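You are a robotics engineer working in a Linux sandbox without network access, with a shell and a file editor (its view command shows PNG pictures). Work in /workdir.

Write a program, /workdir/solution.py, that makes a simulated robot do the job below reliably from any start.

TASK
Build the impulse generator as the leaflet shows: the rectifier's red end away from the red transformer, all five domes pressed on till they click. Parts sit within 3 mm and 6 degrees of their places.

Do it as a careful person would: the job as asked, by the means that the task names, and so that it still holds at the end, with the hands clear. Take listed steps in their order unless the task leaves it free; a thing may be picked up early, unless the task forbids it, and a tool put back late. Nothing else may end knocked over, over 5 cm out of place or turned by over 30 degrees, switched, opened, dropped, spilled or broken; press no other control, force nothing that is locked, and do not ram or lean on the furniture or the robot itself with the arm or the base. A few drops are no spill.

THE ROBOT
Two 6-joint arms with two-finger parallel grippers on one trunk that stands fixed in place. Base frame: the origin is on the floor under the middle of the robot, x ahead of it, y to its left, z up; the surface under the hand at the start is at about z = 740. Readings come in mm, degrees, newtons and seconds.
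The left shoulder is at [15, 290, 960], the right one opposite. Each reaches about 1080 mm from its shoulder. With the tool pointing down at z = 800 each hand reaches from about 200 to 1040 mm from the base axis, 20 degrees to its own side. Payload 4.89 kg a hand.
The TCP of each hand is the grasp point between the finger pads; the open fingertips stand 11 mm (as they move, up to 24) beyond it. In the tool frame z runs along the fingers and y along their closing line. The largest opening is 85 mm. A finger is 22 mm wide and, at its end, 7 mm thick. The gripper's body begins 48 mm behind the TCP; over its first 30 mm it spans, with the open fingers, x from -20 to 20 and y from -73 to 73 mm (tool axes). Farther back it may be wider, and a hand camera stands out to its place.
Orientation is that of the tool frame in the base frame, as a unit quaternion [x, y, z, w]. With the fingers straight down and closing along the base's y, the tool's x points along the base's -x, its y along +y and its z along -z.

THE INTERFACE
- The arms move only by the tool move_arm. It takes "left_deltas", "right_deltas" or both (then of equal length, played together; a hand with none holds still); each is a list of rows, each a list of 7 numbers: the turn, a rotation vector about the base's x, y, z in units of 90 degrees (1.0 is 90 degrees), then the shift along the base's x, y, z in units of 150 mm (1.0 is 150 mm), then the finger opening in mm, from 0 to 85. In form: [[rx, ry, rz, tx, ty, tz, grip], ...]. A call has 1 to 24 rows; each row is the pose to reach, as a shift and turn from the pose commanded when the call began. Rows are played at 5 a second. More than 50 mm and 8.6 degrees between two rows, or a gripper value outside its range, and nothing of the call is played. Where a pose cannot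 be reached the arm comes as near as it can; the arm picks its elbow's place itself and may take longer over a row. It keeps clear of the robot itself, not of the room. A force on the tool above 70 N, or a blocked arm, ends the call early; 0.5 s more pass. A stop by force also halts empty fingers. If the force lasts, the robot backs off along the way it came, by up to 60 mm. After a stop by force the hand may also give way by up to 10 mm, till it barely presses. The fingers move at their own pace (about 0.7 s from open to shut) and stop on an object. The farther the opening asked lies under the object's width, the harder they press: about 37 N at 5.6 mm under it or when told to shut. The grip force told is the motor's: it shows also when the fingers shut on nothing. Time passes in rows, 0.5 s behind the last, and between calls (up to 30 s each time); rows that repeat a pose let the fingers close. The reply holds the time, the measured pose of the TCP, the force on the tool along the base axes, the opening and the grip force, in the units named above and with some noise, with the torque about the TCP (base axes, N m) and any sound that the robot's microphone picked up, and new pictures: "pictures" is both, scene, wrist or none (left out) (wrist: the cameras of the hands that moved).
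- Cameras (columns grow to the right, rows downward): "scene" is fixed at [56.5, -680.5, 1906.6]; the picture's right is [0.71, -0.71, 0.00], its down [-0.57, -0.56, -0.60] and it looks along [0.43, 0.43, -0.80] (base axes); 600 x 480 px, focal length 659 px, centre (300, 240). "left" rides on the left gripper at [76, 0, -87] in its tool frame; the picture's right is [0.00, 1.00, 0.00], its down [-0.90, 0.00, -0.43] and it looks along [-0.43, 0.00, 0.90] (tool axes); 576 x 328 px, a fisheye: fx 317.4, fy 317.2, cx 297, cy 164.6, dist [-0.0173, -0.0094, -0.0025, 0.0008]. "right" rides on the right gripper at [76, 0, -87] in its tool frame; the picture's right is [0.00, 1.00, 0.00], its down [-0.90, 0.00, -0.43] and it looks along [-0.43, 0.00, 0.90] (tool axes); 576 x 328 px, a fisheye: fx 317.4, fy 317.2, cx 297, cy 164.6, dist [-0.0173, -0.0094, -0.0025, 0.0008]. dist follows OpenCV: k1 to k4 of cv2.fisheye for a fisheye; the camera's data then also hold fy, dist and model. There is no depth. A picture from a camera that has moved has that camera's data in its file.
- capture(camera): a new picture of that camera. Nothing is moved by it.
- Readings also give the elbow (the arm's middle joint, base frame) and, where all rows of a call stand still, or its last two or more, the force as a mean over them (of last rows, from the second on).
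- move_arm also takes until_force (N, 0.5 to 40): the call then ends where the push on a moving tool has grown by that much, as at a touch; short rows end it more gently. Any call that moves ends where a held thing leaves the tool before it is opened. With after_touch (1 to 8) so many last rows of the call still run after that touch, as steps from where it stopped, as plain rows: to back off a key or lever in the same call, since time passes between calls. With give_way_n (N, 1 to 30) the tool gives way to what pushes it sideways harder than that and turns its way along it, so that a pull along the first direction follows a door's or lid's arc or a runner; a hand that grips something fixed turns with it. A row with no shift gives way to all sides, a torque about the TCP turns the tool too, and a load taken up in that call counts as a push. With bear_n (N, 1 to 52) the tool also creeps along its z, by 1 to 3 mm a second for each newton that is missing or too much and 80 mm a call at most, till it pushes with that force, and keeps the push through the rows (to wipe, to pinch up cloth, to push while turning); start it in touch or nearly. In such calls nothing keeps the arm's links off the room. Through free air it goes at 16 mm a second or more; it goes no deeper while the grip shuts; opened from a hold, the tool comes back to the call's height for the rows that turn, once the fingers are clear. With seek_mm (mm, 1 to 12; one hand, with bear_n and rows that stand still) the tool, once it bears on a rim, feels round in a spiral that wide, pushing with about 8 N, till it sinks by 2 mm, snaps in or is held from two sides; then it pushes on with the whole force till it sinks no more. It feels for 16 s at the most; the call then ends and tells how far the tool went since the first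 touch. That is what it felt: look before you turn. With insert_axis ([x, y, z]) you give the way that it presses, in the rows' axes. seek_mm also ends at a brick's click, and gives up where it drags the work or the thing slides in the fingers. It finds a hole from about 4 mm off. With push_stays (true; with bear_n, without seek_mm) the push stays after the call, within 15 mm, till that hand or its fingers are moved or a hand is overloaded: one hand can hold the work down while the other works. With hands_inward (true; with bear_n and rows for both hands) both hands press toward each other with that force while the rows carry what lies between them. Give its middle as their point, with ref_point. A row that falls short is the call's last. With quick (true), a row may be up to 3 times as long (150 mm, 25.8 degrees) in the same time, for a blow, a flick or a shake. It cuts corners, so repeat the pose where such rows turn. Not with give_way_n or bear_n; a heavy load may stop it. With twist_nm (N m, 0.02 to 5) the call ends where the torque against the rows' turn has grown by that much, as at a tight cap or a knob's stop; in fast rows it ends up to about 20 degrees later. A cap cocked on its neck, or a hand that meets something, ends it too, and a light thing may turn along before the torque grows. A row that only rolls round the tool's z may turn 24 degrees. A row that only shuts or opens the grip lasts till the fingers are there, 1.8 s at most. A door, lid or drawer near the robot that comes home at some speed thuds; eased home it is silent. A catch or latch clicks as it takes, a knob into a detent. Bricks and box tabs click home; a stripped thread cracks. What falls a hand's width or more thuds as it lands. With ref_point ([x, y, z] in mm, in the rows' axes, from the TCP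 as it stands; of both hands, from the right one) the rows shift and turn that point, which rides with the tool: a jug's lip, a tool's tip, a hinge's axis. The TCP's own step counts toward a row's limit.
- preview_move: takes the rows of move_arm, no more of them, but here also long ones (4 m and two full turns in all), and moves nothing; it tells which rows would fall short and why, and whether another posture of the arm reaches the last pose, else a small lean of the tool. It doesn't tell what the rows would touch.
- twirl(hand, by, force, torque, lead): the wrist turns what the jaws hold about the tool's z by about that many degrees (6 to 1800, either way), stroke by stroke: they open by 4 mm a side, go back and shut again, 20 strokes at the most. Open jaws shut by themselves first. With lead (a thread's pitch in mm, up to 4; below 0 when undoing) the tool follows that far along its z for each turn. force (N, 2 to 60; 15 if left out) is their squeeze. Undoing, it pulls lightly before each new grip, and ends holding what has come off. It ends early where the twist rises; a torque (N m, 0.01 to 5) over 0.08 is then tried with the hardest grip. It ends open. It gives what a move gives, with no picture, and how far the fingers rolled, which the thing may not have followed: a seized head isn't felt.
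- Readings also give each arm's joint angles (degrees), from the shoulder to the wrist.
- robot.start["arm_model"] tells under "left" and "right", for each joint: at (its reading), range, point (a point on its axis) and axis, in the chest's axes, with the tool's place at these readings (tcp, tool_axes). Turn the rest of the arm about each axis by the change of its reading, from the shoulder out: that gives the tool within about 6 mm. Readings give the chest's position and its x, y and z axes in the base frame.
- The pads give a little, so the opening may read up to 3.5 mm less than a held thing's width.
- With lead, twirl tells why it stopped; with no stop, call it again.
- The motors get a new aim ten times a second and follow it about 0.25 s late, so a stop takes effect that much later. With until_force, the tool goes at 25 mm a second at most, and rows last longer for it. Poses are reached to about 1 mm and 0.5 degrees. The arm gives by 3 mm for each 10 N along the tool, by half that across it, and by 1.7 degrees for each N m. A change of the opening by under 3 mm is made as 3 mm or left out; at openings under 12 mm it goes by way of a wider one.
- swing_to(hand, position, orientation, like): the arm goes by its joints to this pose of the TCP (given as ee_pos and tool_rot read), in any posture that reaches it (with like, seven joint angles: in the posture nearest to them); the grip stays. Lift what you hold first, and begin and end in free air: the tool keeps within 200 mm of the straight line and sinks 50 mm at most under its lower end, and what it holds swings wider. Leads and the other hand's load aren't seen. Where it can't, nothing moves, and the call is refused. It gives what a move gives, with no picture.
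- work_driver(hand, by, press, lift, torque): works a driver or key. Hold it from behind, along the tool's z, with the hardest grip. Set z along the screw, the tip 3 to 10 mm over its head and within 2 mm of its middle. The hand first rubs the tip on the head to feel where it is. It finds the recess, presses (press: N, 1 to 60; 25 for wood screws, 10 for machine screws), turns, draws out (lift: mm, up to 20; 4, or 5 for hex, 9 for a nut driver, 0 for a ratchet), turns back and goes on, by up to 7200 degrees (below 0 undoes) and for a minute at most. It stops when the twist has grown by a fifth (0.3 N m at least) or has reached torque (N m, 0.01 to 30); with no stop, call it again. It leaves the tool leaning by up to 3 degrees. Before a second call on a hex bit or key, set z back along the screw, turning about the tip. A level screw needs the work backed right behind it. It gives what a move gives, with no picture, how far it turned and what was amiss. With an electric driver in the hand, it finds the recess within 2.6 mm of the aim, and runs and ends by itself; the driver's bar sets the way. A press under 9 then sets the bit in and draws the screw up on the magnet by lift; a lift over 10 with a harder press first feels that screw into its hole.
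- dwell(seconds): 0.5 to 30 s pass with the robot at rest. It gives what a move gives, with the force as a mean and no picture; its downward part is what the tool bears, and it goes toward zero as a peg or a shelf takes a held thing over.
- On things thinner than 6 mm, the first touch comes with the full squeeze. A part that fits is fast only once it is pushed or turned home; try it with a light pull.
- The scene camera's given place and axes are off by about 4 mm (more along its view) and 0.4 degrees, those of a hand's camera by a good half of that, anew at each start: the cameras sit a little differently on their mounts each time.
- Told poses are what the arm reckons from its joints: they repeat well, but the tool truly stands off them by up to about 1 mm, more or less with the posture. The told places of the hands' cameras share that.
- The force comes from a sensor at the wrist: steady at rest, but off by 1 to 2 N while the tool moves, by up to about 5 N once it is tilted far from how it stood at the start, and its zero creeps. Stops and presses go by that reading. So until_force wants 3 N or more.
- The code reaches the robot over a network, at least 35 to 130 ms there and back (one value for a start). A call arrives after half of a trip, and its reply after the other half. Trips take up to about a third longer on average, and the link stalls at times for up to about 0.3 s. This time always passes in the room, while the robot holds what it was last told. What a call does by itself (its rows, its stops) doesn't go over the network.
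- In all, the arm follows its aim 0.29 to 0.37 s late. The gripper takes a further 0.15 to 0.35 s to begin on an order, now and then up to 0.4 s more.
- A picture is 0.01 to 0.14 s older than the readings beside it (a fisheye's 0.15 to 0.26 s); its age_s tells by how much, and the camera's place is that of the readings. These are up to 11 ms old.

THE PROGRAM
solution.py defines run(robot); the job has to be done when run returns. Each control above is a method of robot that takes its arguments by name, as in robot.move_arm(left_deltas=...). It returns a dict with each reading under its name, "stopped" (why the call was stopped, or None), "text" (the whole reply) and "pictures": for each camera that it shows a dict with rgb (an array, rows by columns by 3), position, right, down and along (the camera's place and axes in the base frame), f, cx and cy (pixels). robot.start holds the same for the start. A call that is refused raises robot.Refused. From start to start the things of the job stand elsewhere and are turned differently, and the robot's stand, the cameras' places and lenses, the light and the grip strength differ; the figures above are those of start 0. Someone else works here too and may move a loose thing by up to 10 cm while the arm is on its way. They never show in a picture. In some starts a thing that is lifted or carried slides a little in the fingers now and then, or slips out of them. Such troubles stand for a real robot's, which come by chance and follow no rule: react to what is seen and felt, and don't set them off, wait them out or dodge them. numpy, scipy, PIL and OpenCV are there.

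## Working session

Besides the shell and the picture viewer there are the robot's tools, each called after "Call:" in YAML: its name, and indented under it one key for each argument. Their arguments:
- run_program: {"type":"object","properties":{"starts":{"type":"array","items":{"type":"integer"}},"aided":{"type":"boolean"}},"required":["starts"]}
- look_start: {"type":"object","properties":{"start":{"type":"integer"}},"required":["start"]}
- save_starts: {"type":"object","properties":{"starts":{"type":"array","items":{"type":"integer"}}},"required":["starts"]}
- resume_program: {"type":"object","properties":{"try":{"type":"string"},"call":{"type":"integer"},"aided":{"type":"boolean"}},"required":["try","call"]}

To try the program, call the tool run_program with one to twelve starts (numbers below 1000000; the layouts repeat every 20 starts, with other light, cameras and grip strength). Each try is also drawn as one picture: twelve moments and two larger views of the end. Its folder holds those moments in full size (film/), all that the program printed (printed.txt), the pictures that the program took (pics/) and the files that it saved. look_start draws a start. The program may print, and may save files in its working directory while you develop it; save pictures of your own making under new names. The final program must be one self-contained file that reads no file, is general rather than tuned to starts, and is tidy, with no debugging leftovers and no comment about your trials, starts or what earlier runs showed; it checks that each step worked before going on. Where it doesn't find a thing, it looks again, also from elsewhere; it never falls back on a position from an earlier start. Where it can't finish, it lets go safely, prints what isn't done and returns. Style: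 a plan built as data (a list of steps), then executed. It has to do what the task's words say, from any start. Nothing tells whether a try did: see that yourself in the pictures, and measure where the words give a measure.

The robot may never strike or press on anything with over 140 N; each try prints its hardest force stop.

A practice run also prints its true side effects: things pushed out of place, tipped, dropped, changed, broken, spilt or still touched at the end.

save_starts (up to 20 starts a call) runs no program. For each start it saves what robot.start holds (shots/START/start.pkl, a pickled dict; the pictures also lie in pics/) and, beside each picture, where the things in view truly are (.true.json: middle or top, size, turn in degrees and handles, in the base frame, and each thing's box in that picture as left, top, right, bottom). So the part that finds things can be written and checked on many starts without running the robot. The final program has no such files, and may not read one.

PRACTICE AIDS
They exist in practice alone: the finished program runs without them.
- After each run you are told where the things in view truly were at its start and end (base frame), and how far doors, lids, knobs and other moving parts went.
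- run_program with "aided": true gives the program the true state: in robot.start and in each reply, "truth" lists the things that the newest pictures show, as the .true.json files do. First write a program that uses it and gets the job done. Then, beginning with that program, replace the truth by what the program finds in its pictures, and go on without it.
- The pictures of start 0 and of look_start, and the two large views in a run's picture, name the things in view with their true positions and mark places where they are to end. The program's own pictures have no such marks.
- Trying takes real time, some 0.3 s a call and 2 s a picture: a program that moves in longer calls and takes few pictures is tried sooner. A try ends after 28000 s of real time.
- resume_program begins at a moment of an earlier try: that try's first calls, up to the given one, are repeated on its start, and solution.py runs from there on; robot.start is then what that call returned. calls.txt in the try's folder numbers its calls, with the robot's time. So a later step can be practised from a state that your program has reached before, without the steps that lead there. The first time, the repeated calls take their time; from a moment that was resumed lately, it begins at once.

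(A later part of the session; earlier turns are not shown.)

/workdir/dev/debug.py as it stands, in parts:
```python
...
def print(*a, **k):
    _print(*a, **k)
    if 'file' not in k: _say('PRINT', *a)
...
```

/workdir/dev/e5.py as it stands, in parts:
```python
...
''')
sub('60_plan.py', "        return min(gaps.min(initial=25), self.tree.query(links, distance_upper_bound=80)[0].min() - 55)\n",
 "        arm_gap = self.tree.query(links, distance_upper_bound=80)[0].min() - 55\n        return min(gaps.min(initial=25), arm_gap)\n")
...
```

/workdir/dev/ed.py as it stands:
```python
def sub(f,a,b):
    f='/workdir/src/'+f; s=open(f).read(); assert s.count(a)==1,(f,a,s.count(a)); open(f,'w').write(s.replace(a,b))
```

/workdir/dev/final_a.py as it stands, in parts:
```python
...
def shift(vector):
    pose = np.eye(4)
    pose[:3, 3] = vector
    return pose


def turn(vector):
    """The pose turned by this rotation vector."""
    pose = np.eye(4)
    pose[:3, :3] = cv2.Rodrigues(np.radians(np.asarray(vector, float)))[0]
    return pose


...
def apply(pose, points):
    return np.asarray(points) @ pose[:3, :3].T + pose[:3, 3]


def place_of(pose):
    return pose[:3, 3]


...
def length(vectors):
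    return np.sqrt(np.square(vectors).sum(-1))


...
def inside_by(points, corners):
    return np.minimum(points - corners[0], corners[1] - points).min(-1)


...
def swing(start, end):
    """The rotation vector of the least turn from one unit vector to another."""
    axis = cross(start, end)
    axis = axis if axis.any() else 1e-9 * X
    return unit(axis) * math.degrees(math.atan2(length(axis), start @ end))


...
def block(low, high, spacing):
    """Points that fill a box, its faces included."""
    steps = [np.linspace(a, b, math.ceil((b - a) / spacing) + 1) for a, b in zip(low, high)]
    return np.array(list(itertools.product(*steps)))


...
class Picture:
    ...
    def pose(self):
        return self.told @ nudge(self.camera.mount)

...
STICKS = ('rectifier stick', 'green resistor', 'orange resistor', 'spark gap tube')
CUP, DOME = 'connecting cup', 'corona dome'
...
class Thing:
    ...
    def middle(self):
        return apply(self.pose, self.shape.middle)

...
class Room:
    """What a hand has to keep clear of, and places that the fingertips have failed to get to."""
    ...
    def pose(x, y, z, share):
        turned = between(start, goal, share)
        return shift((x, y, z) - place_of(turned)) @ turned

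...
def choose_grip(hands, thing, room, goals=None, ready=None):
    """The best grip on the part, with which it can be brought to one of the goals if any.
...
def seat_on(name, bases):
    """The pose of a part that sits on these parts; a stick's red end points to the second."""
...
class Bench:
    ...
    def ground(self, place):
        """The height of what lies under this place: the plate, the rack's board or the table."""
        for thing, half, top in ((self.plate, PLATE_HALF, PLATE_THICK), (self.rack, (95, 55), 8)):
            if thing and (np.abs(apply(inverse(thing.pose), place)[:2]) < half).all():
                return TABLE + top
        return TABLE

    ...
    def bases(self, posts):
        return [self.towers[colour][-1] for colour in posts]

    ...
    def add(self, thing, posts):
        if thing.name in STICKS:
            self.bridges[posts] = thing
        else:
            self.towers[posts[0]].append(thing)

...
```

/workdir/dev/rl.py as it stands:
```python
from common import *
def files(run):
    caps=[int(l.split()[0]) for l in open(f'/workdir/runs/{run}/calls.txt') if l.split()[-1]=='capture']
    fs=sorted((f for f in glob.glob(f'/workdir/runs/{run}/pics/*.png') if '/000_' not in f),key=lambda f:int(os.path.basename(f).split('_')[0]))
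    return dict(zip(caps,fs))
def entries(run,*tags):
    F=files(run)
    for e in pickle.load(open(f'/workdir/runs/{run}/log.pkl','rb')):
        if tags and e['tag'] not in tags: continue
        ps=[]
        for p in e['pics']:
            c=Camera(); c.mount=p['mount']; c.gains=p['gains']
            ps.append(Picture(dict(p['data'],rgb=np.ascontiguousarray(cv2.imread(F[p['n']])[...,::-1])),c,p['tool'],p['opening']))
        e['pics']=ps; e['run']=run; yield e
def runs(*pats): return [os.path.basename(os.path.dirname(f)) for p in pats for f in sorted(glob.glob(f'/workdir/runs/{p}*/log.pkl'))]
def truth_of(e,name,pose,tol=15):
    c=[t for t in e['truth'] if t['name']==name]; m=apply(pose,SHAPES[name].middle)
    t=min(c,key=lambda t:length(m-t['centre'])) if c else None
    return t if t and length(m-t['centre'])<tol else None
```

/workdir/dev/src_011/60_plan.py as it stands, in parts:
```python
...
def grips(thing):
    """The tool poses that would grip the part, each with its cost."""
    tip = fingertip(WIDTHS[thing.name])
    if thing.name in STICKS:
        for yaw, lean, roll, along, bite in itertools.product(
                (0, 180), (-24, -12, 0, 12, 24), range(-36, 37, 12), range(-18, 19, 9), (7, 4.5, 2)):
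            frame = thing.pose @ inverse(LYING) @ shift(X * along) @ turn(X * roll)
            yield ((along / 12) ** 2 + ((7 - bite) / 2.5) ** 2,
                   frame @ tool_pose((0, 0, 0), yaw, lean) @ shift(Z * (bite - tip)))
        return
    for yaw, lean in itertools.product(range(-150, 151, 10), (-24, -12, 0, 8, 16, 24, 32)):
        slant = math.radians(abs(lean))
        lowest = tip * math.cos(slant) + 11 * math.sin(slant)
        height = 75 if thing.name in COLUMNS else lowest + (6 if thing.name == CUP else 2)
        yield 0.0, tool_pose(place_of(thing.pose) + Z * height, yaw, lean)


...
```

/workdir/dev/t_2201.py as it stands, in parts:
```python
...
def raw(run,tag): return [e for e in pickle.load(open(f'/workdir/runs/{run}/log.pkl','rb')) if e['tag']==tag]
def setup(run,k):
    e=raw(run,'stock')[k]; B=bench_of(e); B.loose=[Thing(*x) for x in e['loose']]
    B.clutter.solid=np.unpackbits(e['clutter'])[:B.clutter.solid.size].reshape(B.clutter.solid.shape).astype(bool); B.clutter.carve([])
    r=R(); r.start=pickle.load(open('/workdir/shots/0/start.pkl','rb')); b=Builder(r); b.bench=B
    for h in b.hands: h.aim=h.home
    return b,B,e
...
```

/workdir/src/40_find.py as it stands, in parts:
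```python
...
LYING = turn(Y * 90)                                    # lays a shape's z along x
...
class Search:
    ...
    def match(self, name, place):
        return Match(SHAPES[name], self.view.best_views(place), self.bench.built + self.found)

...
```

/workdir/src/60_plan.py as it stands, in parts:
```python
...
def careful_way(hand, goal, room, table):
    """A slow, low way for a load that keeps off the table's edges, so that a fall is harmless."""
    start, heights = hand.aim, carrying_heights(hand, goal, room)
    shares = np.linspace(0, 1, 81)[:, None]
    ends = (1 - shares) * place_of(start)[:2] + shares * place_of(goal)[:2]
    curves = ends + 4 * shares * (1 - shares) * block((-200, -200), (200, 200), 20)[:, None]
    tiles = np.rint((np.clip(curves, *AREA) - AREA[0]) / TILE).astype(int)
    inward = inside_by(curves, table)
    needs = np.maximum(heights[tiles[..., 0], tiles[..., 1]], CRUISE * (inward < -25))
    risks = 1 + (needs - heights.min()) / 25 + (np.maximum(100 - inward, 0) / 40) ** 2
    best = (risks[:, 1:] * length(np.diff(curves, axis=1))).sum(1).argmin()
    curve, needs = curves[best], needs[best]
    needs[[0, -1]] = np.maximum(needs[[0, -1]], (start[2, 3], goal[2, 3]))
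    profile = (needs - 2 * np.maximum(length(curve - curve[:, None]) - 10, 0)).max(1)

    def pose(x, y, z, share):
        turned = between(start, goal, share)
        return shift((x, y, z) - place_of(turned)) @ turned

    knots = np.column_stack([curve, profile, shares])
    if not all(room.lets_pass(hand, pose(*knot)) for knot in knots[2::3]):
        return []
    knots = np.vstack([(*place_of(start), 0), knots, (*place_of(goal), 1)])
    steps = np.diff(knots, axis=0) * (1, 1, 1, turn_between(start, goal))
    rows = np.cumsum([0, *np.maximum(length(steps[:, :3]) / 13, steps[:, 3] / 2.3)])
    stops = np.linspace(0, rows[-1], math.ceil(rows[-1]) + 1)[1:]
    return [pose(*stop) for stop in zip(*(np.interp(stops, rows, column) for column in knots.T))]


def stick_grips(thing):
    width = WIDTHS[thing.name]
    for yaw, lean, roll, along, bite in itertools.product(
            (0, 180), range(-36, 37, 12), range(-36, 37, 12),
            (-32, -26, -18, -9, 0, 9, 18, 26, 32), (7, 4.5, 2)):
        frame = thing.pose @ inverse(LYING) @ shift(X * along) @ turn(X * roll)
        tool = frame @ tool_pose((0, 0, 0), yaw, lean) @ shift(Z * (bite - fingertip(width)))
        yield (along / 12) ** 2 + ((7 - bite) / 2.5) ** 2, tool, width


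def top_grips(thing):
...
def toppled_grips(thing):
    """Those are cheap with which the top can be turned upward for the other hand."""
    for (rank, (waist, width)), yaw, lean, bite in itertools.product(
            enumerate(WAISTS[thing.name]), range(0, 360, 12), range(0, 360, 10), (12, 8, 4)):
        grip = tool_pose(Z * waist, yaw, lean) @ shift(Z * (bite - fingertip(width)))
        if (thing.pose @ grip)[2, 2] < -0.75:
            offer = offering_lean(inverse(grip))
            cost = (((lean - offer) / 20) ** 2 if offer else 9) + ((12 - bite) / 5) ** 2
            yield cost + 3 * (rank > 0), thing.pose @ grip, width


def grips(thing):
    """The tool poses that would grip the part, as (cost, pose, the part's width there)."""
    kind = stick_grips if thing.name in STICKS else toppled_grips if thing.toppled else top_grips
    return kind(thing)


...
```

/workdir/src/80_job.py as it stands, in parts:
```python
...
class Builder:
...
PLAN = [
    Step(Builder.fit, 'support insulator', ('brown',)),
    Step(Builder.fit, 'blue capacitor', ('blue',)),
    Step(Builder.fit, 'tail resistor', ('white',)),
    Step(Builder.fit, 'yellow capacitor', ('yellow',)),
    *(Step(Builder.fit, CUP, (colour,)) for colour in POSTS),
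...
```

Call:
run_program:
  starts: [303,308,309,311,312,313,314,316]
  aided: true

```text
start 303: the program ran to its end; ended at 1112 s after 470 calls; force stops 0; side effects: none; picture: runs/023_start303/film.png
truly, at the start (base frame, mm): support insulator middle [548.0, 124.0, 787.0], turned 92.0 degrees; blue capacitor middle [579.0, 249.0, 787.0], turned -101.0 degrees; tail resistor middle [373.0, 24.0, 787.0], turned -76.0 degrees; yellow capacitor middle [439.0, 184.0, 787.0], turned 108.0 degrees; connecting cup middle [389.0, -194.0, 757.0], turned 170.0 degrees; connecting cup middle [649.0, 53.0, 757.0], turned 167.0 degrees; connecting cup middle [477.0, 61.0, 757.0], turned 94.0 degrees; connecting cup middle [656.0, 175.0, 757.0], turned 109.0 degrees; connecting cup middle [458.0, 275.0, 757.0], turned -115.0 degrees; rectifier stick middle [553.0, -277.0, 763.0], turned 110.0 degrees; green resistor middle [624.0, -107.0, 763.0], turned 113.0 degrees; spark gap tube middle [555.0, -547.0, 749.0], turned -167.0 degrees; orange resistor middle [449.0, -405.0, 749.0], turned 88.0 degrees; corona dome middle [447.0, -514.0, 752.0], turned -37.0 degrees; corona dome middle [822.0, -454.0, 752.0], turned -84.0 degrees; corona dome middle [394.0, -363.0, 752.0], turned -143.0 degrees
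truly, at the end (base frame, mm): support insulator middle [595.0, -141.0, 807.0], turned 90.0 degrees; blue capacitor middle [595.0, -245.0, 807.0], turned -179.0 degrees; tail resistor middle [490.0, -245.0, 807.0], turned -90.0 degrees; yellow capacitor middle [490.0, -140.0, 807.0], turned 89.0 degrees; connecting cup middle [595.0, -35.0, 862.0], turned -178.0 degrees; connecting cup middle [490.0, -140.0, 862.0], turned 180.0 degrees; connecting cup middle [596.0, -141.0, 862.0], turned 90.0 degrees; connecting cup middle [595.0, -245.0, 862.0], turned 91.0 degrees; connecting cup middle [490.0, -245.0, 862.0], turned 180.0 degrees; rectifier stick middle [596.0, -88.0, 864.0], turned -90.0 degrees; green resistor middle [596.0, -193.0, 864.0], turned 90.0 degrees; spark gap tube middle [543.0, -245.0, 864.0], turned 180.0 degrees; orange resistor middle [491.0, -193.0, 864.0], turned -90.0 degrees; corona dome middle [595.0, -35.0, 883.0], turned 22.0 degrees; corona dome middle [595.0, -245.0, 883.0], turned -115.0 degrees; corona dome middle [490.0, -245.0, 883.0], turned -33.0 degrees
The impulse generator is built.
calls 470 time 1112.1

start 308: the program ran to its end; ended at 1412 s after 619 calls; force stops 0; side effects: none; picture: runs/023_start308/film.png
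truly, at the start (base frame, mm): support insulator middle [808.0, 219.0, 787.0], turned -57.0 degrees; blue capacitor middle [554.0, 287.0, 787.0], turned -159.0 degrees; tail resistor middle [500.0, 114.0, 787.0], turned -55.0 degrees; yellow capacitor middle [446.0, -32.0, 787.0], turned -105.0 degrees; connecting cup middle [786.0, 145.0, 757.0], turned -109.0 degrees; connecting cup middle [702.0, 146.0, 757.0], turned -128.0 degrees; connecting cup middle [425.0, 125.0, 757.0], turned 28.0 degrees; connecting cup middle [706.0, 72.0, 757.0], turned 13.0 degrees; connecting cup middle [603.0, 159.0, 757.0], turned 148.0 degrees; rectifier stick middle [678.0, -562.0, 749.0], turned 165.0 degrees; green resistor middle [557.0, -205.0, 763.0], turned -175.0 degrees; spark gap tube middle [759.0, -125.0, 749.0], turned 94.0 degrees; orange resistor middle [419.0, -218.0, 749.0], turned 125.0 degrees; corona dome middle [854.0, -445.0, 752.0], turned -35.0 degrees; corona dome middle [506.0, -330.0, 752.0], turned 8.0 degrees; corona dome middle [380.0, -469.0, 752.0], turned 104.0 degrees
truly, at the end (base frame, mm): support insulator middle [645.0, -140.0, 807.0], turned -90.0 degrees; blue capacitor middle [645.0, -245.0, 807.0], turned 179.0 degrees; tail resistor middle [540.0, -245.0, 807.0], turned -89.0 degrees; yellow capacitor middle [540.0, -140.0, 807.0], turned -90.0 degrees; connecting cup middle [540.0, -245.0, 862.0], turned -90.0 degrees; connecting cup middle [645.0, -245.0, 862.0], turned 179.0 degrees; connecting cup middle [645.0, -35.0, 862.0], turned 0.0 degrees; connecting cup middle [645.0, -140.0, 862.0], turned 1.0 degrees; connecting cup middle [540.0, -140.0, 862.0], turned 91.0 degrees; rectifier stick middle [645.0, -88.0, 864.0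], turned -90.0 degrees; green resistor middle [646.0, -193.0, 864.0], turned -90.0 degrees; spark gap tube middle [593.0, -245.0, 864.0], turned 0.0 degrees; orange resistor middle [540.0, -193.0, 864.0], turned 90.0 degrees; corona dome middle [645.0, -245.0, 883.0], turned -35.0 degrees; corona dome middle [540.0, -245.0, 883.0], turned 36.0 degrees; corona dome middle [540.0, -140.0, 883.0], turned 154.0 degrees
fit the connecting cup at blue: the right arm was stopped: stopped in row 7 (right hand): the held thing left the tool; the commanded pose is now the measured one
fit the corona dome at white: the right arm was stopped: stopped in row 7 (right hand): the held thing left the tool; the commanded pose is now the measured one
The impulse generator is built.
calls 619 time 1412.3

start 309: the program ran to its end; ended at 1260 s after 562 calls; force stops 0; side effects: none; picture: runs/023_start309/film.png
truly, at the start (base frame, mm): support insulator middle [786.0, -137.0, 787.0], turned -105.0 degrees; blue capacitor middle [502.0, 259.0, 787.0], turned 41.0 degrees; tail resistor middle [766.0, 34.0, 787.0], turned -162.0 degrees; yellow capacitor middle [487.0, 170.0, 787.0], turned 141.0 degrees; connecting cup middle [469.0, -53.0, 757.0], turned 156.0 degrees; connecting cup middle [660.0, 103.0, 757.0], turned -161.0 degrees; connecting cup middle [469.0, 54.0, 757.0], turned -57.0 degrees; connecting cup middle [549.0, 90.0, 757.0], turned -87.0 degrees; connecting cup middle [609.0, 286.0, 757.0], turned -157.0 degrees; rectifier stick middle [715.0, -390.0, 766.0], turned -90.0 degrees; green resistor middle [713.0, -532.0, 749.0], turned -93.0 degrees; spark gap tube middle [539.0, -329.0, 749.0], turned -6.0 degrees; orange resistor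 middle [652.0, -237.0, 763.0], turned -104.0 degrees; corona dome middle [949.0, -486.0, 752.0], turned 22.0 degrees; corona dome middle [862.0, -378.0, 752.0], turned -39.0 degrees; corona dome middle [543.0, -459.0, 752.0], turned -56.0 degrees
truly, at the end (base frame, mm): support insulator middle [695.0, -140.0, 807.0], turned -90.0 degrees; blue capacitor middle [695.0, -245.0, 807.0], turned 0.0 degrees; tail resistor middle [590.0, -245.0, 807.0], turned 179.0 degrees; yellow capacitor middle [590.0, -140.0, 807.0], turned 89.0 degrees; connecting cup middle [590.0, -140.0, 862.0], turned 179.0 degrees; connecting cup middle [590.0, -245.0, 862.0], turned 179.0 degrees; connecting cup middle [695.0, -140.0, 862.0], turned -89.0 degrees; connecting cup middle [695.0, -245.0, 862.0], turned -89.0 degrees; connecting cup middle [695.0, -35.0, 862.0], turned 178.0 degrees; rectifier stick middle [695.0, -88.0, 864.0], turned -90.0 degrees; green resistor middle [695.0, -193.0, 864.0], turned 90.0 degrees; spark gap tube middle [642.0, -246.0, 864.0], turned 0.0 degrees; orange resistor middle [590.0, -193.0, 864.0], turned -90.0 degrees; corona dome middle [590.0, -140.0, 883.0], turned 43.0 degrees; corona dome middle [590.0, -245.0, 883.0], turned -29.0 degrees; corona dome middle [695.0, -140.0, 883.0], turned 24.0 degrees
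fit the support insulator at brown: the fingers missed the orange resistor
The impulse generator is built.
calls 562 time 1259.5

start 311: the program ran to its end; ended at 1927 s after 769 calls; force stops 0; side effects: none; picture: runs/023_start311/film.png
truly, at the start (base frame, mm): support insulator middle [778.0, 104.0, 787.0], turned 158.0 degrees; blue capacitor middle [891.0, 422.0, 787.0], turned -25.0 degrees; tail resistor middle [646.0, 319.0, 787.0], turned -130.0 degrees; yellow capacitor middle [501.0, 152.0, 787.0], turned 145.0 degrees; connecting cup middle [548.0, 326.0, 757.0], turned -146.0 degrees; connecting cup middle [516.0, 428.0, 757.0], turned -159.0 degrees; connecting cup middle [475.0, 242.0, 757.0], turned 108.0 degrees; connecting cup middle [785.0, 355.0, 757.0], turned -168.0 degrees; connecting cup middle [644.0, 411.0, 757.0], turned 68.0 degrees; rectifier stick middle [771.0, -27.0, 753.0], turned 36.0 degrees; green resistor middle [586.0, 17.0, 763.0], turned -156.0 degrees; spark gap tube middle [755.0, -84.0, 758.0], turned 9.0 degrees; orange resistor middle [570.0, -343.0, 749.0], turned -24.0 degrees; corona dome middle [830.0, -303.0, 752.0], turned -57.0 degrees; corona dome middle [751.0, -299.0, 752.0], turned 151.0 degrees; corona dome middle [463.0, 32.0, 752.0], turned 138.0 degrees
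truly, at the end (base frame, mm): support insulator middle [695.0, 60.0, 807.0], turned -180.0 degrees; blue capacitor middle [695.0, -45.0, 807.0], turned -91.0 degrees; tail resistor middle [590.0, -45.0, 807.0], turned -180.0 degrees; yellow capacitor middle [590.0, 60.0, 807.0], turned 89.0 degrees; connecting cup middle [695.0, -45.0, 862.0], turned -179.0 degrees; connecting cup middle [695.0, 165.0, 862.0], turned 180.0 degrees; connecting cup middle [695.0, 60.0, 862.0], turned 90.0 degrees; connecting cup middle [590.0, -45.0, 862.0], turned 179.0 degrees; connecting cup middle [590.0, 60.0, 862.0], turned 92.0 degrees; rectifier stick middle [696.0, 113.0, 864.0], turned -90.0 degrees; green resistor middle [695.0, 7.0, 864.0], turned -90.0 degrees; spark gap tube middle [643.0, -45.0, 864.0], turned 0.0 degrees; orange resistor middle [591.0, 8.0, 864.0], turned 90.0 degrees; corona dome middle [590.0, -45.0, 883.0], turned -36.0 degrees; corona dome middle [590.0, 60.0, 883.0], turned 108.0 degrees; corona dome middle [695.0, 165.0, 883.0], turned 159.0 degrees
fit the connecting cup at blue: the fingers missed the connecting cup
fit the connecting cup at white: the left arm was stopped: stopped in row 11 (left hand): the held thing left the tool; the commanded pose is now the measured one
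fit the corona dome at brown: the right arm was stopped: stopped in row 13 (right hand): the held thing left the tool; the commanded pose is now the measured one
fit the corona dome at blue: the right arm was stopped: stopped in row 7 (right hand): the held thing left the tool; the commanded pose is now the measured one
fit the corona dome at white: the right arm was stopped: stopped in row 11 (right hand): the held thing left the tool; the commanded pose is now the measured one
The impulse generator is built.
calls 769 time 1926.8

start 312: the program ran to its end; ended at 2619 s after 971 calls; force stops 0; side effects: imp dome4 on the floor; picture: runs/023_start312/film.png
truly, at the start (base frame, mm): support insulator middle [783.0, 51.0, 787.0], turned 34.0 degrees; blue capacitor middle [755.0, 259.0, 787.0], turned 171.0 degrees; tail resistor middle [833.0, 298.0, 787.0], turned 64.0 degrees; yellow capacitor middle [616.0, 388.0, 787.0], turned -178.0 degrees; connecting cup middle [590.0, 274.0, 757.0], turned -96.0 degrees; connecting cup middle [499.0, 245.0, 757.0], turned -12.0 degrees; connecting cup middle [683.0, 240.0, 757.0], turned -130.0 degrees; connecting cup middle [463.0, 9.0, 757.0], turned -44.0 degrees; connecting cup middle [512.0, 141.0, 757.0], turned -172.0 degrees; rectifier stick middle [568.0, -279.0, 749.0], turned -91.0 degrees; green resistor middle [601.0, -170.0, 749.0], turned -174.0 degrees; spark gap tube middle [664.0, -68.0, 763.0], turned 61.0 degrees; orange resistor middle [640.0, 21.0, 765.0], turned 179.0 degrees; corona dome middle [579.0, -374.0, 752.0], turned 132.0 degrees; corona dome middle [735.0, -342.0, 752.0], turned -108.0 degrees; corona dome middle [443.0, -146.0, 752.0], turned -46.0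 degrees
truly, at the end (base frame, mm): support insulator middle [695.0, 10.0, 807.0], turned -1.0 degrees; blue capacitor middle [695.0, -95.0, 807.0], turned -179.0 degrees; tail resistor middle [590.0, -95.0, 807.0], turned -2.0 degrees; yellow capacitor middle [590.0, 9.0, 807.0], turned 180.0 degrees; connecting cup middle [590.0, 9.0, 862.0], turned -90.0 degrees; connecting cup middle [695.0, 115.0, 862.0], turned 1.0 degrees; connecting cup middle [590.0, -95.0, 862.0], turned 179.0 degrees; connecting cup middle [695.0, -95.0, 862.0], turned -89.0 degrees; connecting cup middle [695.0, 10.0, 862.0], turned 179.0 degrees; rectifier stick middle [696.0, 62.0, 864.0], turned -90.0 degrees; green resistor middle [696.0, -43.0, 864.0], turned -90.0 degrees; spark gap tube middle [643.0, -95.0, 864.0], turned 0.0 degrees; orange resistor middle [590.0, -43.0, 864.0], turned 90.0 degrees; corona dome middle [695.0, -95.0, 883.0], turned 162.0 degrees; corona dome middle [590.0, -95.0, 883.0], turned -88.0 degrees; corona dome middle [695.0, 115.0, 883.0], turned -17.0 degrees
fit the blue capacitor at blue: the left arm was stopped: stopped in row 5 (left hand): the held thing left the tool; the commanded pose is now the measured one
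fit the spark gap tube at blue and white: the fingers met something on their way to the spark gap tube
fit the corona dome at brown: the right arm was stopped: stopped in row 13 (right hand): the held thing left the tool; the commanded pose is now the measured one
fit the corona dome at yellow: the corona dome cannot be gripped
fit the corona dome at yellow: the corona dome cannot be gripped
fit the corona dome at yellow: the corona dome is not where it was
fit the corona dome at yellow: the corona dome is not where it was
fit the corona dome at yellow: the corona dome cannot be gripped
fit the corona dome at yellow: the corona dome cannot be gripped
fit the corona dome at yellow: the corona dome cannot be gripped
fit the corona dome at yellow: the corona dome cannot be gripped
fit the corona dome at yellow: the corona dome cannot be gripped
fit the corona dome at yellow: the corona dome cannot be gripped
Stopping: the step was tried ten times. Not done:
  fit the corona dome at yellow
  press the corona dome at yellow
calls 971 time 2618.8

start 313: the program ran to its end; ended at 1216 s after 537 calls; force stops 0; side effects: none; picture: runs/023_start313/film.png
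truly, at the start (base frame, mm): support insulator middle [639.0, 284.0, 787.0], turned -94.0 degrees; blue capacitor middle [462.0, 263.0, 787.0], turned 46.0 degrees; tail resistor middle [805.0, 271.0, 787.0], turned 77.0 degrees; yellow capacitor middle [713.0, -27.0, 787.0], turned -81.0 degrees; connecting cup middle [551.0, 278.0, 757.0], turned 20.0 degrees; connecting cup middle [498.0, 88.0, 757.0], turned 159.0 degrees; connecting cup middle [438.0, -100.0, 757.0], turned 87.0 degrees; connecting cup middle [713.0, 203.0, 757.0], turned -41.0 degrees; connecting cup middle [606.0, 178.0, 757.0], turned 136.0 degrees; rectifier stick middle [466.0, -195.0, 753.0], turned -11.0 degrees; green resistor middle [517.0, -361.0, 753.0], turned 22.0 degrees; spark gap tube middle [704.0, -204.0, 758.0], turned -175.0 degrees; orange resistor middle [593.0, -460.0, 749.0], turned 4.0 degrees; corona dome middle [642.0, -522.0, 752.0], turned 146.0 degrees; corona dome middle [421.0, -274.0, 752.0], turned 89.0 degrees; corona dome middle [902.0, -431.0, 752.0], turned 50.0 degrees
truly, at the end (base frame, mm): support insulator middle [645.0, -140.0, 807.0], turned -89.0 degrees; blue capacitor middle [645.0, -245.0, 807.0], turned 91.0 degrees; tail resistor middle [540.0, -245.0, 807.0], turned 0.0 degrees; yellow capacitor middle [540.0, -140.0, 807.0], turned -92.0 degrees; connecting cup middle [645.0, -140.0, 862.0], turned 1.0 degrees; connecting cup middle [645.0, -245.0, 862.0], turned 90.0 degrees; connecting cup middle [645.0, -35.0, 862.0], turned 88.0 degrees; connecting cup middle [540.0, -140.0, 862.0], turned -91.0 degrees; connecting cup middle [540.0, -245.0, 862.0], turned 89.0 degrees; rectifier stick middle [644.0, -87.0, 864.0], turned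 -90.0 degrees; green resistor middle [646.0, -192.0, 864.0], turned 90.0 degrees; spark gap tube middle [594.0, -246.0, 864.0], turned 180.0 degrees; orange resistor middle [540.0, -192.0, 864.0], turned 90.0 degrees; corona dome middle [645.0, -245.0, 883.0], turned 166.0 degrees; corona dome middle [645.0, -35.0, 883.0], turned 119.0 degrees; corona dome middle [540.0, -140.0, 883.0], turned -20.0 degrees
fit the blue capacitor at blue: the right arm was stopped: stopped in row 16 (right hand): the held thing left the tool; the commanded pose is now the measured one
The impulse generator is built.
calls 537 time 1215.7

start 314: the program ran to its end; ended at 1395 s after 565 calls; force stops 0; side effects: none; picture: runs/023_start314/film.png
truly, at the start (base frame, mm): support insulator middle [824.0, 133.0, 787.0], turned -92.0 degrees; blue capacitor middle [825.0, 474.0, 787.0], turned 13.0 degrees; tail resistor middle [892.0, 354.0, 787.0], turned -107.0 degrees; yellow capacitor middle [770.0, 279.0, 787.0], turned 14.0 degrees; connecting cup middle [551.0, 26.0, 757.0], turned -114.0 degrees; connecting cup middle [550.0, 259.0, 757.0], turned 34.0 degrees; connecting cup middle [807.0, 374.0, 757.0], turned -141.0 degrees; connecting cup middle [683.0, 264.0, 757.0], turned 170.0 degrees; connecting cup middle [554.0, 117.0, 757.0], turned -140.0 degrees; rectifier stick middle [532.0, -334.0, 749.0], turned -55.0 degrees; green resistor middle [674.0, -33.0, 763.0], turned -87.0 degrees; spark gap tube middle [703.0, 49.0, 763.0], turned 110.0 degrees; orange resistor middle [561.0, -167.0, 749.0], turned 1.0 degrees; corona dome middle [716.0, -295.0, 752.0], turned 150.0 degrees; corona dome middle [933.0, -314.0, 752.0], turned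 -73.0 degrees; corona dome middle [616.0, -335.0, 752.0], turned -112.0 degrees
truly, at the end (base frame, mm): support insulator middle [745.0, 60.0, 807.0], turned -91.0 degrees; blue capacitor middle [745.0, -45.0, 807.0], turned -2.0 degrees; tail resistor middle [640.0, -45.0, 807.0], turned -91.0 degrees; yellow capacitor middle [640.0, 60.0, 807.0], turned -2.0 degrees; connecting cup middle [745.0, 165.0, 862.0], turned -88.0 degrees; connecting cup middle [745.0, 60.0, 862.0], turned -2.0 degrees; connecting cup middle [640.0, -45.0, 862.0], turned -180.0 degrees; connecting cup middle [640.0, 60.0, 862.0], turned 180.0 degrees; connecting cup middle [745.0, -45.0, 862.0], turned 179.0 degrees; rectifier stick middle [746.0, 112.0, 864.0], turned -90.0 degrees; green resistor middle [745.0, 7.0, 864.0], turned -90.0 degrees; spark gap tube middle [693.0, -46.0, 864.0], turned -180.0 degrees; orange resistor middle [640.0, 7.0, 864.0], turned 90.0 degrees; corona dome middle [640.0, -45.0, 883.0], turned 169.0 degrees; corona dome middle [640.0, 60.0, 883.0], turned -47.0 degrees; corona dome middle [745.0, -45.0, 883.0], turned -82.0 degrees
fit the connecting cup at white: the left arm was stopped: stopped in row 10 (left hand): the held thing left the tool; the commanded pose is now the measured one
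fit the rectifier stick at red and brown: the right arm was stopped: stopped in row 8 (right hand): the held thing left the tool; the commanded pose is now the measured one
The impulse generator is built.
calls 565 time 1395.3

start 316: the program ran to its end; ended at 1005 s after 448 calls; force stops 0; side effects: none; picture: runs/023_start316/film.png
truly, at the start (base frame, mm): support insulator middle [587.0, 403.0, 787.0], turned -161.0 degrees; blue capacitor middle [479.0, 309.0, 787.0], turned 133.0 degrees; tail resistor middle [679.0, 292.0, 787.0], turned 153.0 degrees; yellow capacitor middle [643.0, 215.0, 787.0], turned -120.0 degrees; connecting cup middle [464.0, 233.0, 757.0], turned -1.0 degrees; connecting cup middle [674.0, 409.0, 757.0], turned 66.0 degrees; connecting cup middle [732.0, 18.0, 757.0], turned -37.0 degrees; connecting cup middle [440.0, 431.0, 757.0], turned 130.0 degrees; connecting cup middle [456.0, 155.0, 757.0], turned -168.0 degrees; rectifier stick middle [428.0, -251.0, 749.0], turned 71.0 degrees; green resistor middle [431.0, 0.0, 749.0], turned -163.0 degrees; spark gap tube middle [629.0, -135.0, 763.0], turned -25.0 degrees; orange resistor middle [424.0, -74.0, 749.0], turned 146.0 degrees; corona dome middle [752.0, -350.0, 752.0], turned 24.0 degrees; corona dome middle [668.0, -351.0, 752.0], turned 128.0 degrees; corona dome middle [547.0, -379.0, 752.0], turned -121.0 degrees
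truly, at the end (base frame, mm): support insulator middle [645.0, 10.0, 807.0], turned 180.0 degrees; blue capacitor middle [645.0, -95.0, 807.0], turned 91.0 degrees; tail resistor middle [540.0, -95.0, 807.0], turned 90.0 degrees; yellow capacitor middle [540.0, 10.0, 807.0], turned -180.0 degrees; connecting cup middle [645.0, -95.0, 862.0], turned 0.0 degrees; connecting cup middle [540.0, -95.0, 862.0], turned 0.0 degrees; connecting cup middle [540.0, 10.0, 862.0], turned -91.0 degrees; connecting cup middle [645.0, 115.0, 862.0], turned 90.0 degrees; connecting cup middle [645.0, 10.0, 862.0], turned 180.0 degrees; rectifier stick middle [646.0, 62.0, 864.0], turned -90.0 degrees; green resistor middle [646.0, -43.0, 864.0], turned -90.0 degrees; spark gap tube middle [592.0, -95.0, 864.0], turned 0.0 degrees; orange resistor middle [540.0, -42.0, 864.0], turned 90.0 degrees; corona dome middle [540.0, -95.0, 883.0], turned 54.0 degrees; corona dome middle [645.0, -95.0, 883.0], turned 178.0 degrees; corona dome middle [645.0, 10.0, 883.0], turned -51.0 degrees
The impulse generator is built.
calls 448 time 1004.6
```

```bash
cd /workdir; grep -B8 -A6 "dome at brown: the right" runs/023_start312/log.txt | cut -c1-260; sed -n '440,446p' runs/023_start312/calls.txt | cut -c1-300; grep -h "left the tool" runs/02[123]_start3*/log.txt | grep -v PRINT | sed 's/.*stopped in row/row/; s/: the held.*measured one//' | sort | uniq -c | sort -k3n | head -40
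```

```text
[457 1116s]   sits True off seat [ 1.2 -0.6  0. ] like 0.70 err [ 1.8 -0.5 -1.4] yaw 0.0 tilt 0.0/0
[457 1116s] STEP press the corona dome at red cpu 237
[461 1124s]    touch [-0.1 -0.2  9.4] from goal, F [0.  0.4 1.3] open 0.0
[465 1128s]    ! None heard: snap
[466 1130s] STEP fit the corona dome at brown cpu 237
[471 1144s]   close corona dome [ 505.4 -296.5  752. ] moved 0.8 like 0.72 err [-73.6  77.5   0. ] yaw -0.0 tilt 0.0/0
[475 1154s]   picked corona dome by right [ 505.8 -296.7  764.2] yaw -0 off 0 open 41.9 hold [ 0.4 -0.  24.2]
[476 1158s]    ! stopped in row 13 (right hand): the held thing left the tool; the commanded pose is now the measured one
[476 1158s] PRINT fit the corona dome at brown: the right arm was stopped: stopped in row 13 (right hand): the held thing left the tool; the commanded pose is now the measured one
[477 1159s]    ! None heard: thud, thud
[507 1206s]   sits False off seat [0. 0. 0.] like 0.36 err [   0.3 -105.2   -0.4] yaw 0.0 tilt 0.0/0
[515 1250s] stock 4/4 cpu 87 plate [645.2   9.1 754. ] [('coron', 735, -343, 752), ('coron', 579, -376, 752), ('coron', 510, -229, 752), ('coron', 710, 60, 766)]
[515 1250s]   no grip for corona dome
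[520 1292s]   close corona dome [ 510.3 -227.7  752. ] moved 1.2 like 0.71 err [-68.7 146.3   0. ] yaw -0.0 tilt 0.0/0
[524 1302s]   picked corona dome by right [ 510.2 -227.6  764.4] yaw 10 off 0 open 41.9 hold [-0.2 -0.  24.4]
440 1081.3 s move_arm
441 1081.4 s capture
442 1082.7 s move_arm
443 1087.5 s move_arm
444 1089.5 s move_arm
445 1091.6 s move_arm
446 1097.4 s move_arm
      1 row 4 (right hand)
      2 row 5 (left hand)
      1 row 6 (left hand) heard: thud, thud
      1 row 6 (right hand)
      3 row 6 (left hand)
      3 row 7 (right hand)
      4 row 8 (right hand)
      1 row 10 (left hand)
      1 row 10 (right hand) heard: thud
      1 row 11 (left hand)
      1 row 11 (right hand)
      1 row 12 (left hand)
      1 row 12 (right hand)
      1 row 13 (left hand)
      2 row 13 (right hand)
      1 row 15 (right hand)
      1 row 16 (right hand)
      1 row 21 (right hand)
      1 row 22 (right hand)
```

```bash
cd /workdir/dev; cat > t_slips.py <<'EOF'
from t_2201 import *
import re
for run in runs('021_start3','022','023'):
    L=open(f'/workdir/runs/{run}/log.txt').read().splitlines(); st=raw(run,'stock'); last=None
    for l in L:
        m=re.match(r'\[(\d+) .*picked (.*) by (\w+) \[(.*?)\]',l)
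        if m: last=(m[2],np.array(m[4].split(),float))
        m=re.match(r'\[(\d+) .*PRINT (.*?): .*row (\d+).*left the tool',l)
        if m:
            c=int(m[1]); e=[s for s in st if s['call']>c][0]; name,p=last
            new=[Thing(*x) for x in e['loose'] if x[0]==name and not any(k[0]==name and length(place_of(k[1])-place_of(x[1]))<6 for k in e['known'] or [])]
            print(run[4:],c,name[:9],m[2].split(' at ')[1][:12],'from',p[:2].round(),'plate',place_of(e['fixed']['plate'])[:2].round(),[(t.middle.round().astype(int).tolist(),'d%.0f'%length(t.middle[:2]-p[:2]),'tilt%.0f'%length(swing(Z,t.pose[:3,2])),'in%.0f'%inside_by(t.middle[:2],e['table'])) for t in new])
EOF
python t_slips.py
```

```text
start300 103 tail resi white from [785. 236.] plate [695. -90.] [([774, 222, 787], 'd19', 'tilt0', 'in110')]
start300 185 connectin red from [650. 187.] plate [695. -90.] [([745, 162, 757], 'd98', 'tilt0', 'in170')]
start300 233 connectin red from [745. 162.] plate [695. -90.] [([807, 143, 757], 'd65', 'tilt0', 'in189')]
start317 50 spark gap brown from [781. -76.] plate [695. -40.] [([821, -90, 753], 'd42', 'tilt81', 'in286')]
start317 393 corona do brown from [ 576. -284.] plate [695. -40.] [([680, -262, 764], 'd106', 'tilt161', 'in197')]
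start317 531 corona do yellow from [ 686. -270.] plate [695. -40.] [([760, 11, 766], 'd292', 'tilt0', 'in277')]
start301 304 green res brown and bl from [ 638. -554.] plate [ 695. -140.] [([663, -460, 750], 'd97', 'tilt91', 'in114')]
start302 154 connectin yellow from [691. 268.] plate [595. -90.] [([704, 271, 757], 'd13', 'tilt0', 'in64')]
start302 201 yellow ca yellow from [741. 368.] plate [595. -90.] [([753, 373, 787], 'd14', 'tilt0', 'in-38')]
start302 415 orange re white and ye from [ 658. -478.] plate [595. -90.] [([450, -133, 749], 'd403', 'tilt90', 'in72')]
start302 603 corona do yellow from [ 875. -417.] plate [595. -90.] [([676, -429, 752], 'd199', 'tilt0', 'in88')]
start307 309 orange re white and ye from [ 711. -268.] plate [595.  60.] [([722, -270, 749], 'd11', 'tilt90', 'in97')]
start310 293 connectin yellow from [615. 256.] plate [546.  10.] [([611, 252, 757], 'd6', 'tilt0', 'in188')]
start310 407 spark gap blue and whi from [ 633. -371.] plate [546.  10.] [([632, -373, 750], 'd2', 'tilt91', 'in45')]
start310 498 corona do red from [ 428. -338.] plate [546.  10.] [([387, 153, 751], 'd493', 'tilt176', 'in54')]
start310 687 corona do yellow from [ 432. -261.] plate [546.  10.] [([365, -18, 751], 'd252', 'tilt178', 'in32')]
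start314 126 spark gap brown from [697.  66.] plate [695.  60.] []
start308 257 connectin blue from [603. 160.] plate [ 595. -140.] [([775, -37, 757], 'd261', 'tilt0', 'in321')]
start308 523 corona do white from [ 506. -330.] plate [ 595. -140.] [([473, -364, 752], 'd47', 'tilt0', 'in95')]
start311 246 connectin white from [644. 411.] plate [645.  60.] [([576, 340, 763], 'd99', 'tilt90', 'in147')]
start311 512 corona do brown from [ 477. -232.] plate [645.  60.] [([558, -218, 752], 'd82', 'tilt0', 'in129')]
start311 592 corona do blue from [ 517. -134.] plate [645.  60.] [([454, -11, 752], 'd137', 'tilt0', 'in25')]
start311 669 corona do white from [ 751. -300.] plate [645.  60.] [([712, -277, 752], 'd45', 'tilt0', 'in90')]
start312 122 blue capa blue from [756. 258.] plate [645.   9.] [([753, 256, 787], 'd3', 'tilt0', 'in181')]
start312 476 corona do brown from [ 506. -297.] plate [645.   9.] [([710, 60, 766], 'd411', 'tilt0', 'in281')]
start313 88 blue capa blue from [462. 264.] plate [ 595. -140.] [([559, 118, 759], 'd175', 'tilt91', 'in172')]
start314 219 connectin white from [807. 375.] plate [695.  60.] [([742, 345, 759], 'd71', 'tilt0', 'in143')]
start314 304 rectifier red and brow from [ 533. -334.] plate [695.  60.] [([554, -313, 748], 'd30', 'tilt91', 'in60')]
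```

```bash
cd /workdir/dev; python - <<'EOF'
from ed import sub
sub('60_plan.py', "    risks = 1 + (needs - heights.min()) / 25 + (np.maximum(100 - inward, 0) / 40) ** 2\n",
 "    risks = (25 + needs - heights.min()) * (1 + (np.maximum(240 - inward, 0) / 100) ** 2)\n")
sub('60_plan.py', "block((-200, -200), (200, 200), 20)", "block((-280, -280), (280, 280), 20)")
sub('60_plan.py', "(needs - 2 * np.maximum(", "(needs - 3 * np.maximum(")
EOF
timeout 560 python t_low.py 023_start31[1246]
```

```text
023_start311 [ 429. -367. 1107.  488.] 33s 2.1 gre32/74 park | sup14/58 blu61/88 tai40/53 yel26/60 con38/64 con35/104 con58/89 con49/95 con42/55 rec116/184 gre49/169 spa26/176 ora58/170 cor38/54 cor56/63 cor33/87 cor34/96 cor50/101
023_start312 [ 429. -418. 1107.  437.] 51s 2.2 ora28/73 park gre24/72 park spa36/72 park | sup20/60 blu36/42 tai51/69 yel36/61 con30/66 con30/118 con32/141 con49/116 con31/81 rec41/169 gre60/167 spa42/93 ora59/177 cor63/98 cor47/97 cor32/99 cor34/85 cor41/153
023_start314 [ 480. -373. 1107.  488.] 49s 2.1 spa39/74 park gre52/79 park | sup14/53 blu55/55 tai73/70 yel32/69 con38/69 con35/107 con38/136 con54/95 con27/80 rec49/127 gre54/121 spa35/116 ora45/68 cor54/56 cor41/127 cor35/66 cor31/90 cor49/133
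023_start316 [ 381. -415. 1107.  434.] 36s 2.0 spa24/72 park | sup41/49 blu60/69 tai50/52 yel33/52 con41/35 con32/116 con64/79 con73/84 con37/168 rec92/170 gre44/182 spa37/111 ora32/166 cor56/98 cor53/98 cor31/92 cor36/106 cor31/176
```

View /workdir/pics/m.png

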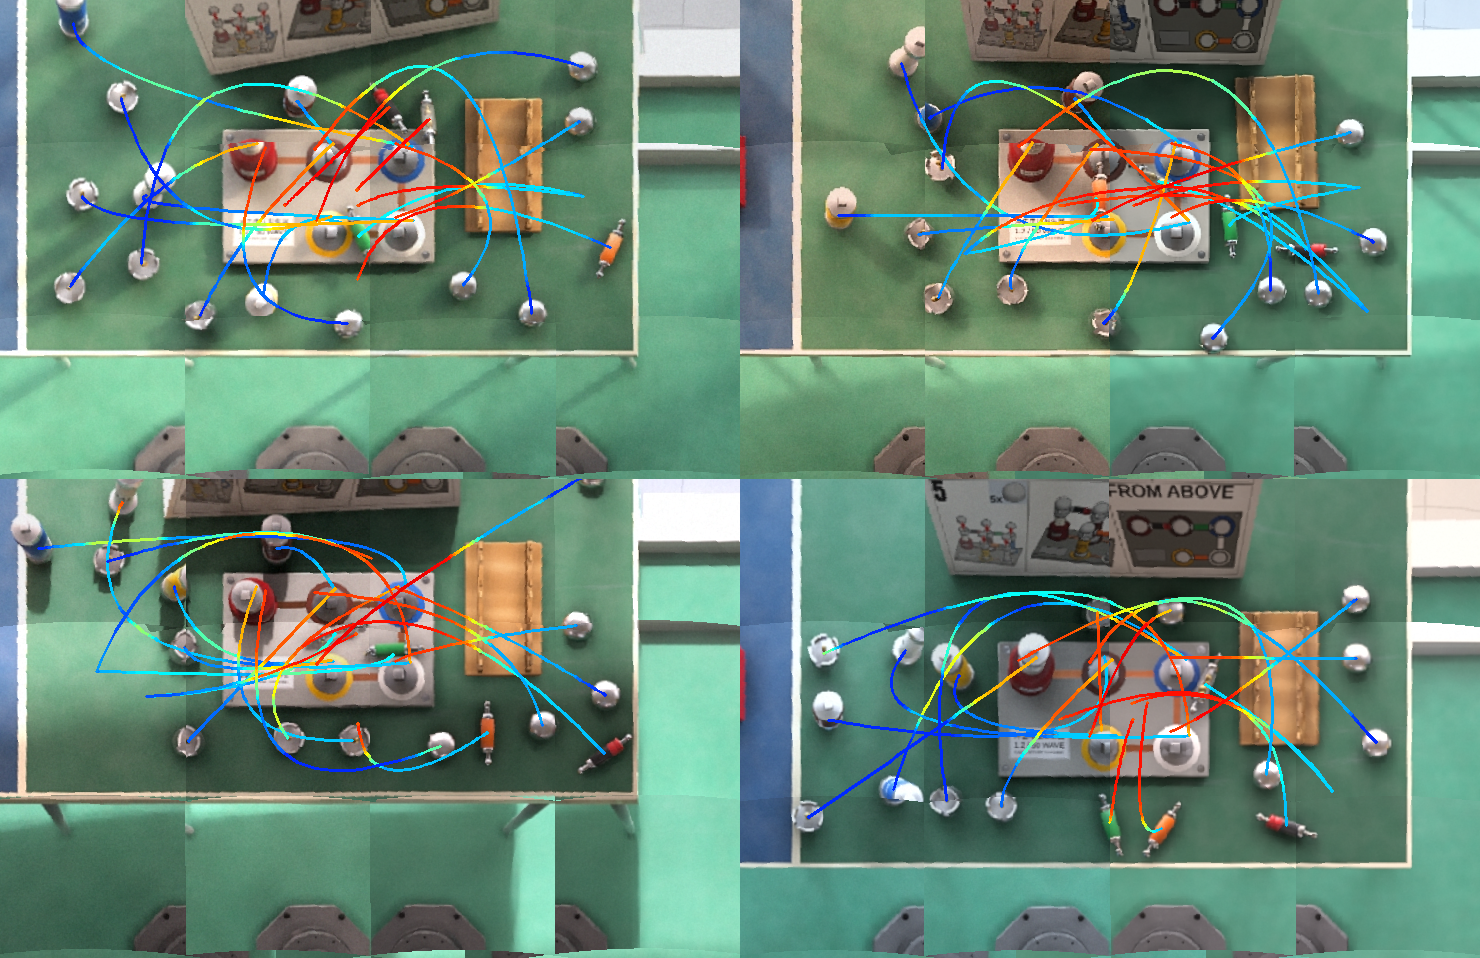

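```bash
cd /workdir/dev; cat > t_among.py <<'EOF'
from t_2201 import *
b,B,e=setup('023_start312',0); B.loose=[]; rng=np.random.default_rng(0)
which=sys.argv[1]
for st in PLAN[:{'cup':7,'stick':11,'dome':17}[which]]:
    if st.action is Builder.fit: B.add(Thing(st.part,seat_on(st.part,B.bases(st.posts))),st.posts)
room=B.room(); site=Room([t.hull for t in B.built])
for x in range(125,-130,-35):
    row=''
    for y in range(175,-180,-35):
        p=apply(B.plate.pose,(x,y+17,0)); p[2]=B.ground(p)
        for k in range(6):
            t=Thing('green resistor',shift(p+9*Z)@turn(Z*rng.uniform(0,180))@LYING) if which=='stick' else Thing(CUP if which=='cup' else DOME,shift(p))
            ok=site.tree.query(t.hull)[0].min()>2.5 and min(length((place_of(w[0].pose)-p)[:2]) for w in B.towers.values())>24
            if ok: break
        row+=' #' if not ok else ' .' if choose_grip(b.hands,t,room).hand else ' X'
    print(row,flush=True)
EOF
(for w in cup dome; do echo $w; timeout 250 python t_among.py $w; done) > a1.txt & (echo stick; timeout 540 python t_among.py stick) > a2.txt; wait; cat a1.txt a2.txt
```

```text
cup
 . . . . . . . . . . .
 . . # # . # # . # # .
 . # # # # # # # # # #
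 . X # # X # # X # # X
 . X . . . # # . # # X
 . . . . # # # # # # #
 . . . . . # # . # # .
 . . . . . . . . . . .
dome
 . . . X . X X . X . .
 . . # # X # # X # # .
 . # # # # # # # # # #
 . X # # X # # X # # X
 . X . . X # # X # # X
 . X . . # # # # # # #
 . . . . . # # . # # .
 . . . . . . . . . . .
stick
 . . . X X X . . . . .
 . . # . . . . X . . .
 . X # # X # # X # # #
 . X # # . # # X # # .
 . . . . . . X X X . X
 . . . . . # # . # # X
 . . . . . # # . # # .
 . . . . . . . . . . .
```

```bash
cd /workdir/dev; cat > e6.py <<'EOF'
from ed import sub
sub('60_plan.py', "    risks = (25 + needs - heights.min()) * (1 + (np.maximum(240 - inward, 0) / 100) ** 2)\n",
 "    risks = (1 + ((needs - heights.min()) / 30) ** 2) * (1 + (np.maximum(160 - inward, 0) / 80) ** 2)\n")
sub('60_plan.py', "(0, 180), range(-36, 37, 12), range(-36, 37, 12),", "(0, 180), range(-48, 49, 12), range(-48, 49, 12),")
sub('60_plan.py', "[2, 2] < -0.75:", "[2, 2] < -0.6:")
sub('60_plan.py', '''    kind = stick_grips if thing.name in STICKS else toppled_grips if thing.toppled else top_grips
    return kind(thing)
''', '''    if thing.name in STICKS:
        return stick_grips(thing)
    return [*toppled_grips(thing), *(() if thing.toppled else top_grips(thing))]
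''')
EOF
cp -r ../src src_023; python e6.py; python -c "import common"; (for w in cup dome; do echo $w; timeout 280 python t_among.py $w; done) > a1.txt & (echo stick; timeout 560 python t_among.py stick) > a2.txt; wait; cat a1.txt a2.txt
```

```text
cup
 . . . . . . . . . . .
 . . # # . # # . # # .
 . # # # # # # # # # #
 . . # # X # # . # # .
 . . . . . # # . # # .
 . . . . # # # # # # #
 . . . . . # # . # # .
 . . . . . . . . . . .
dome
 . . . X . X X . X . .
 . . # # X # # X # # .
 . # # # # # # # # # #
 . X # # X # # X # # X
 . X . . X # # X # # X
 . X . . # # # # # # #
 . . . . . # # . # # .
 . . . . . . . . . . .
stick
 . . . X X X . . . . .
 . . # . . . . . . . .
 . X # # X # # X # # #
 . X # # . # # X # # .
 . . . . . . X X X . X
 . . . . . # # . # # X
 . . . . . # # . # # .
 . . . . . . . . . . .
```

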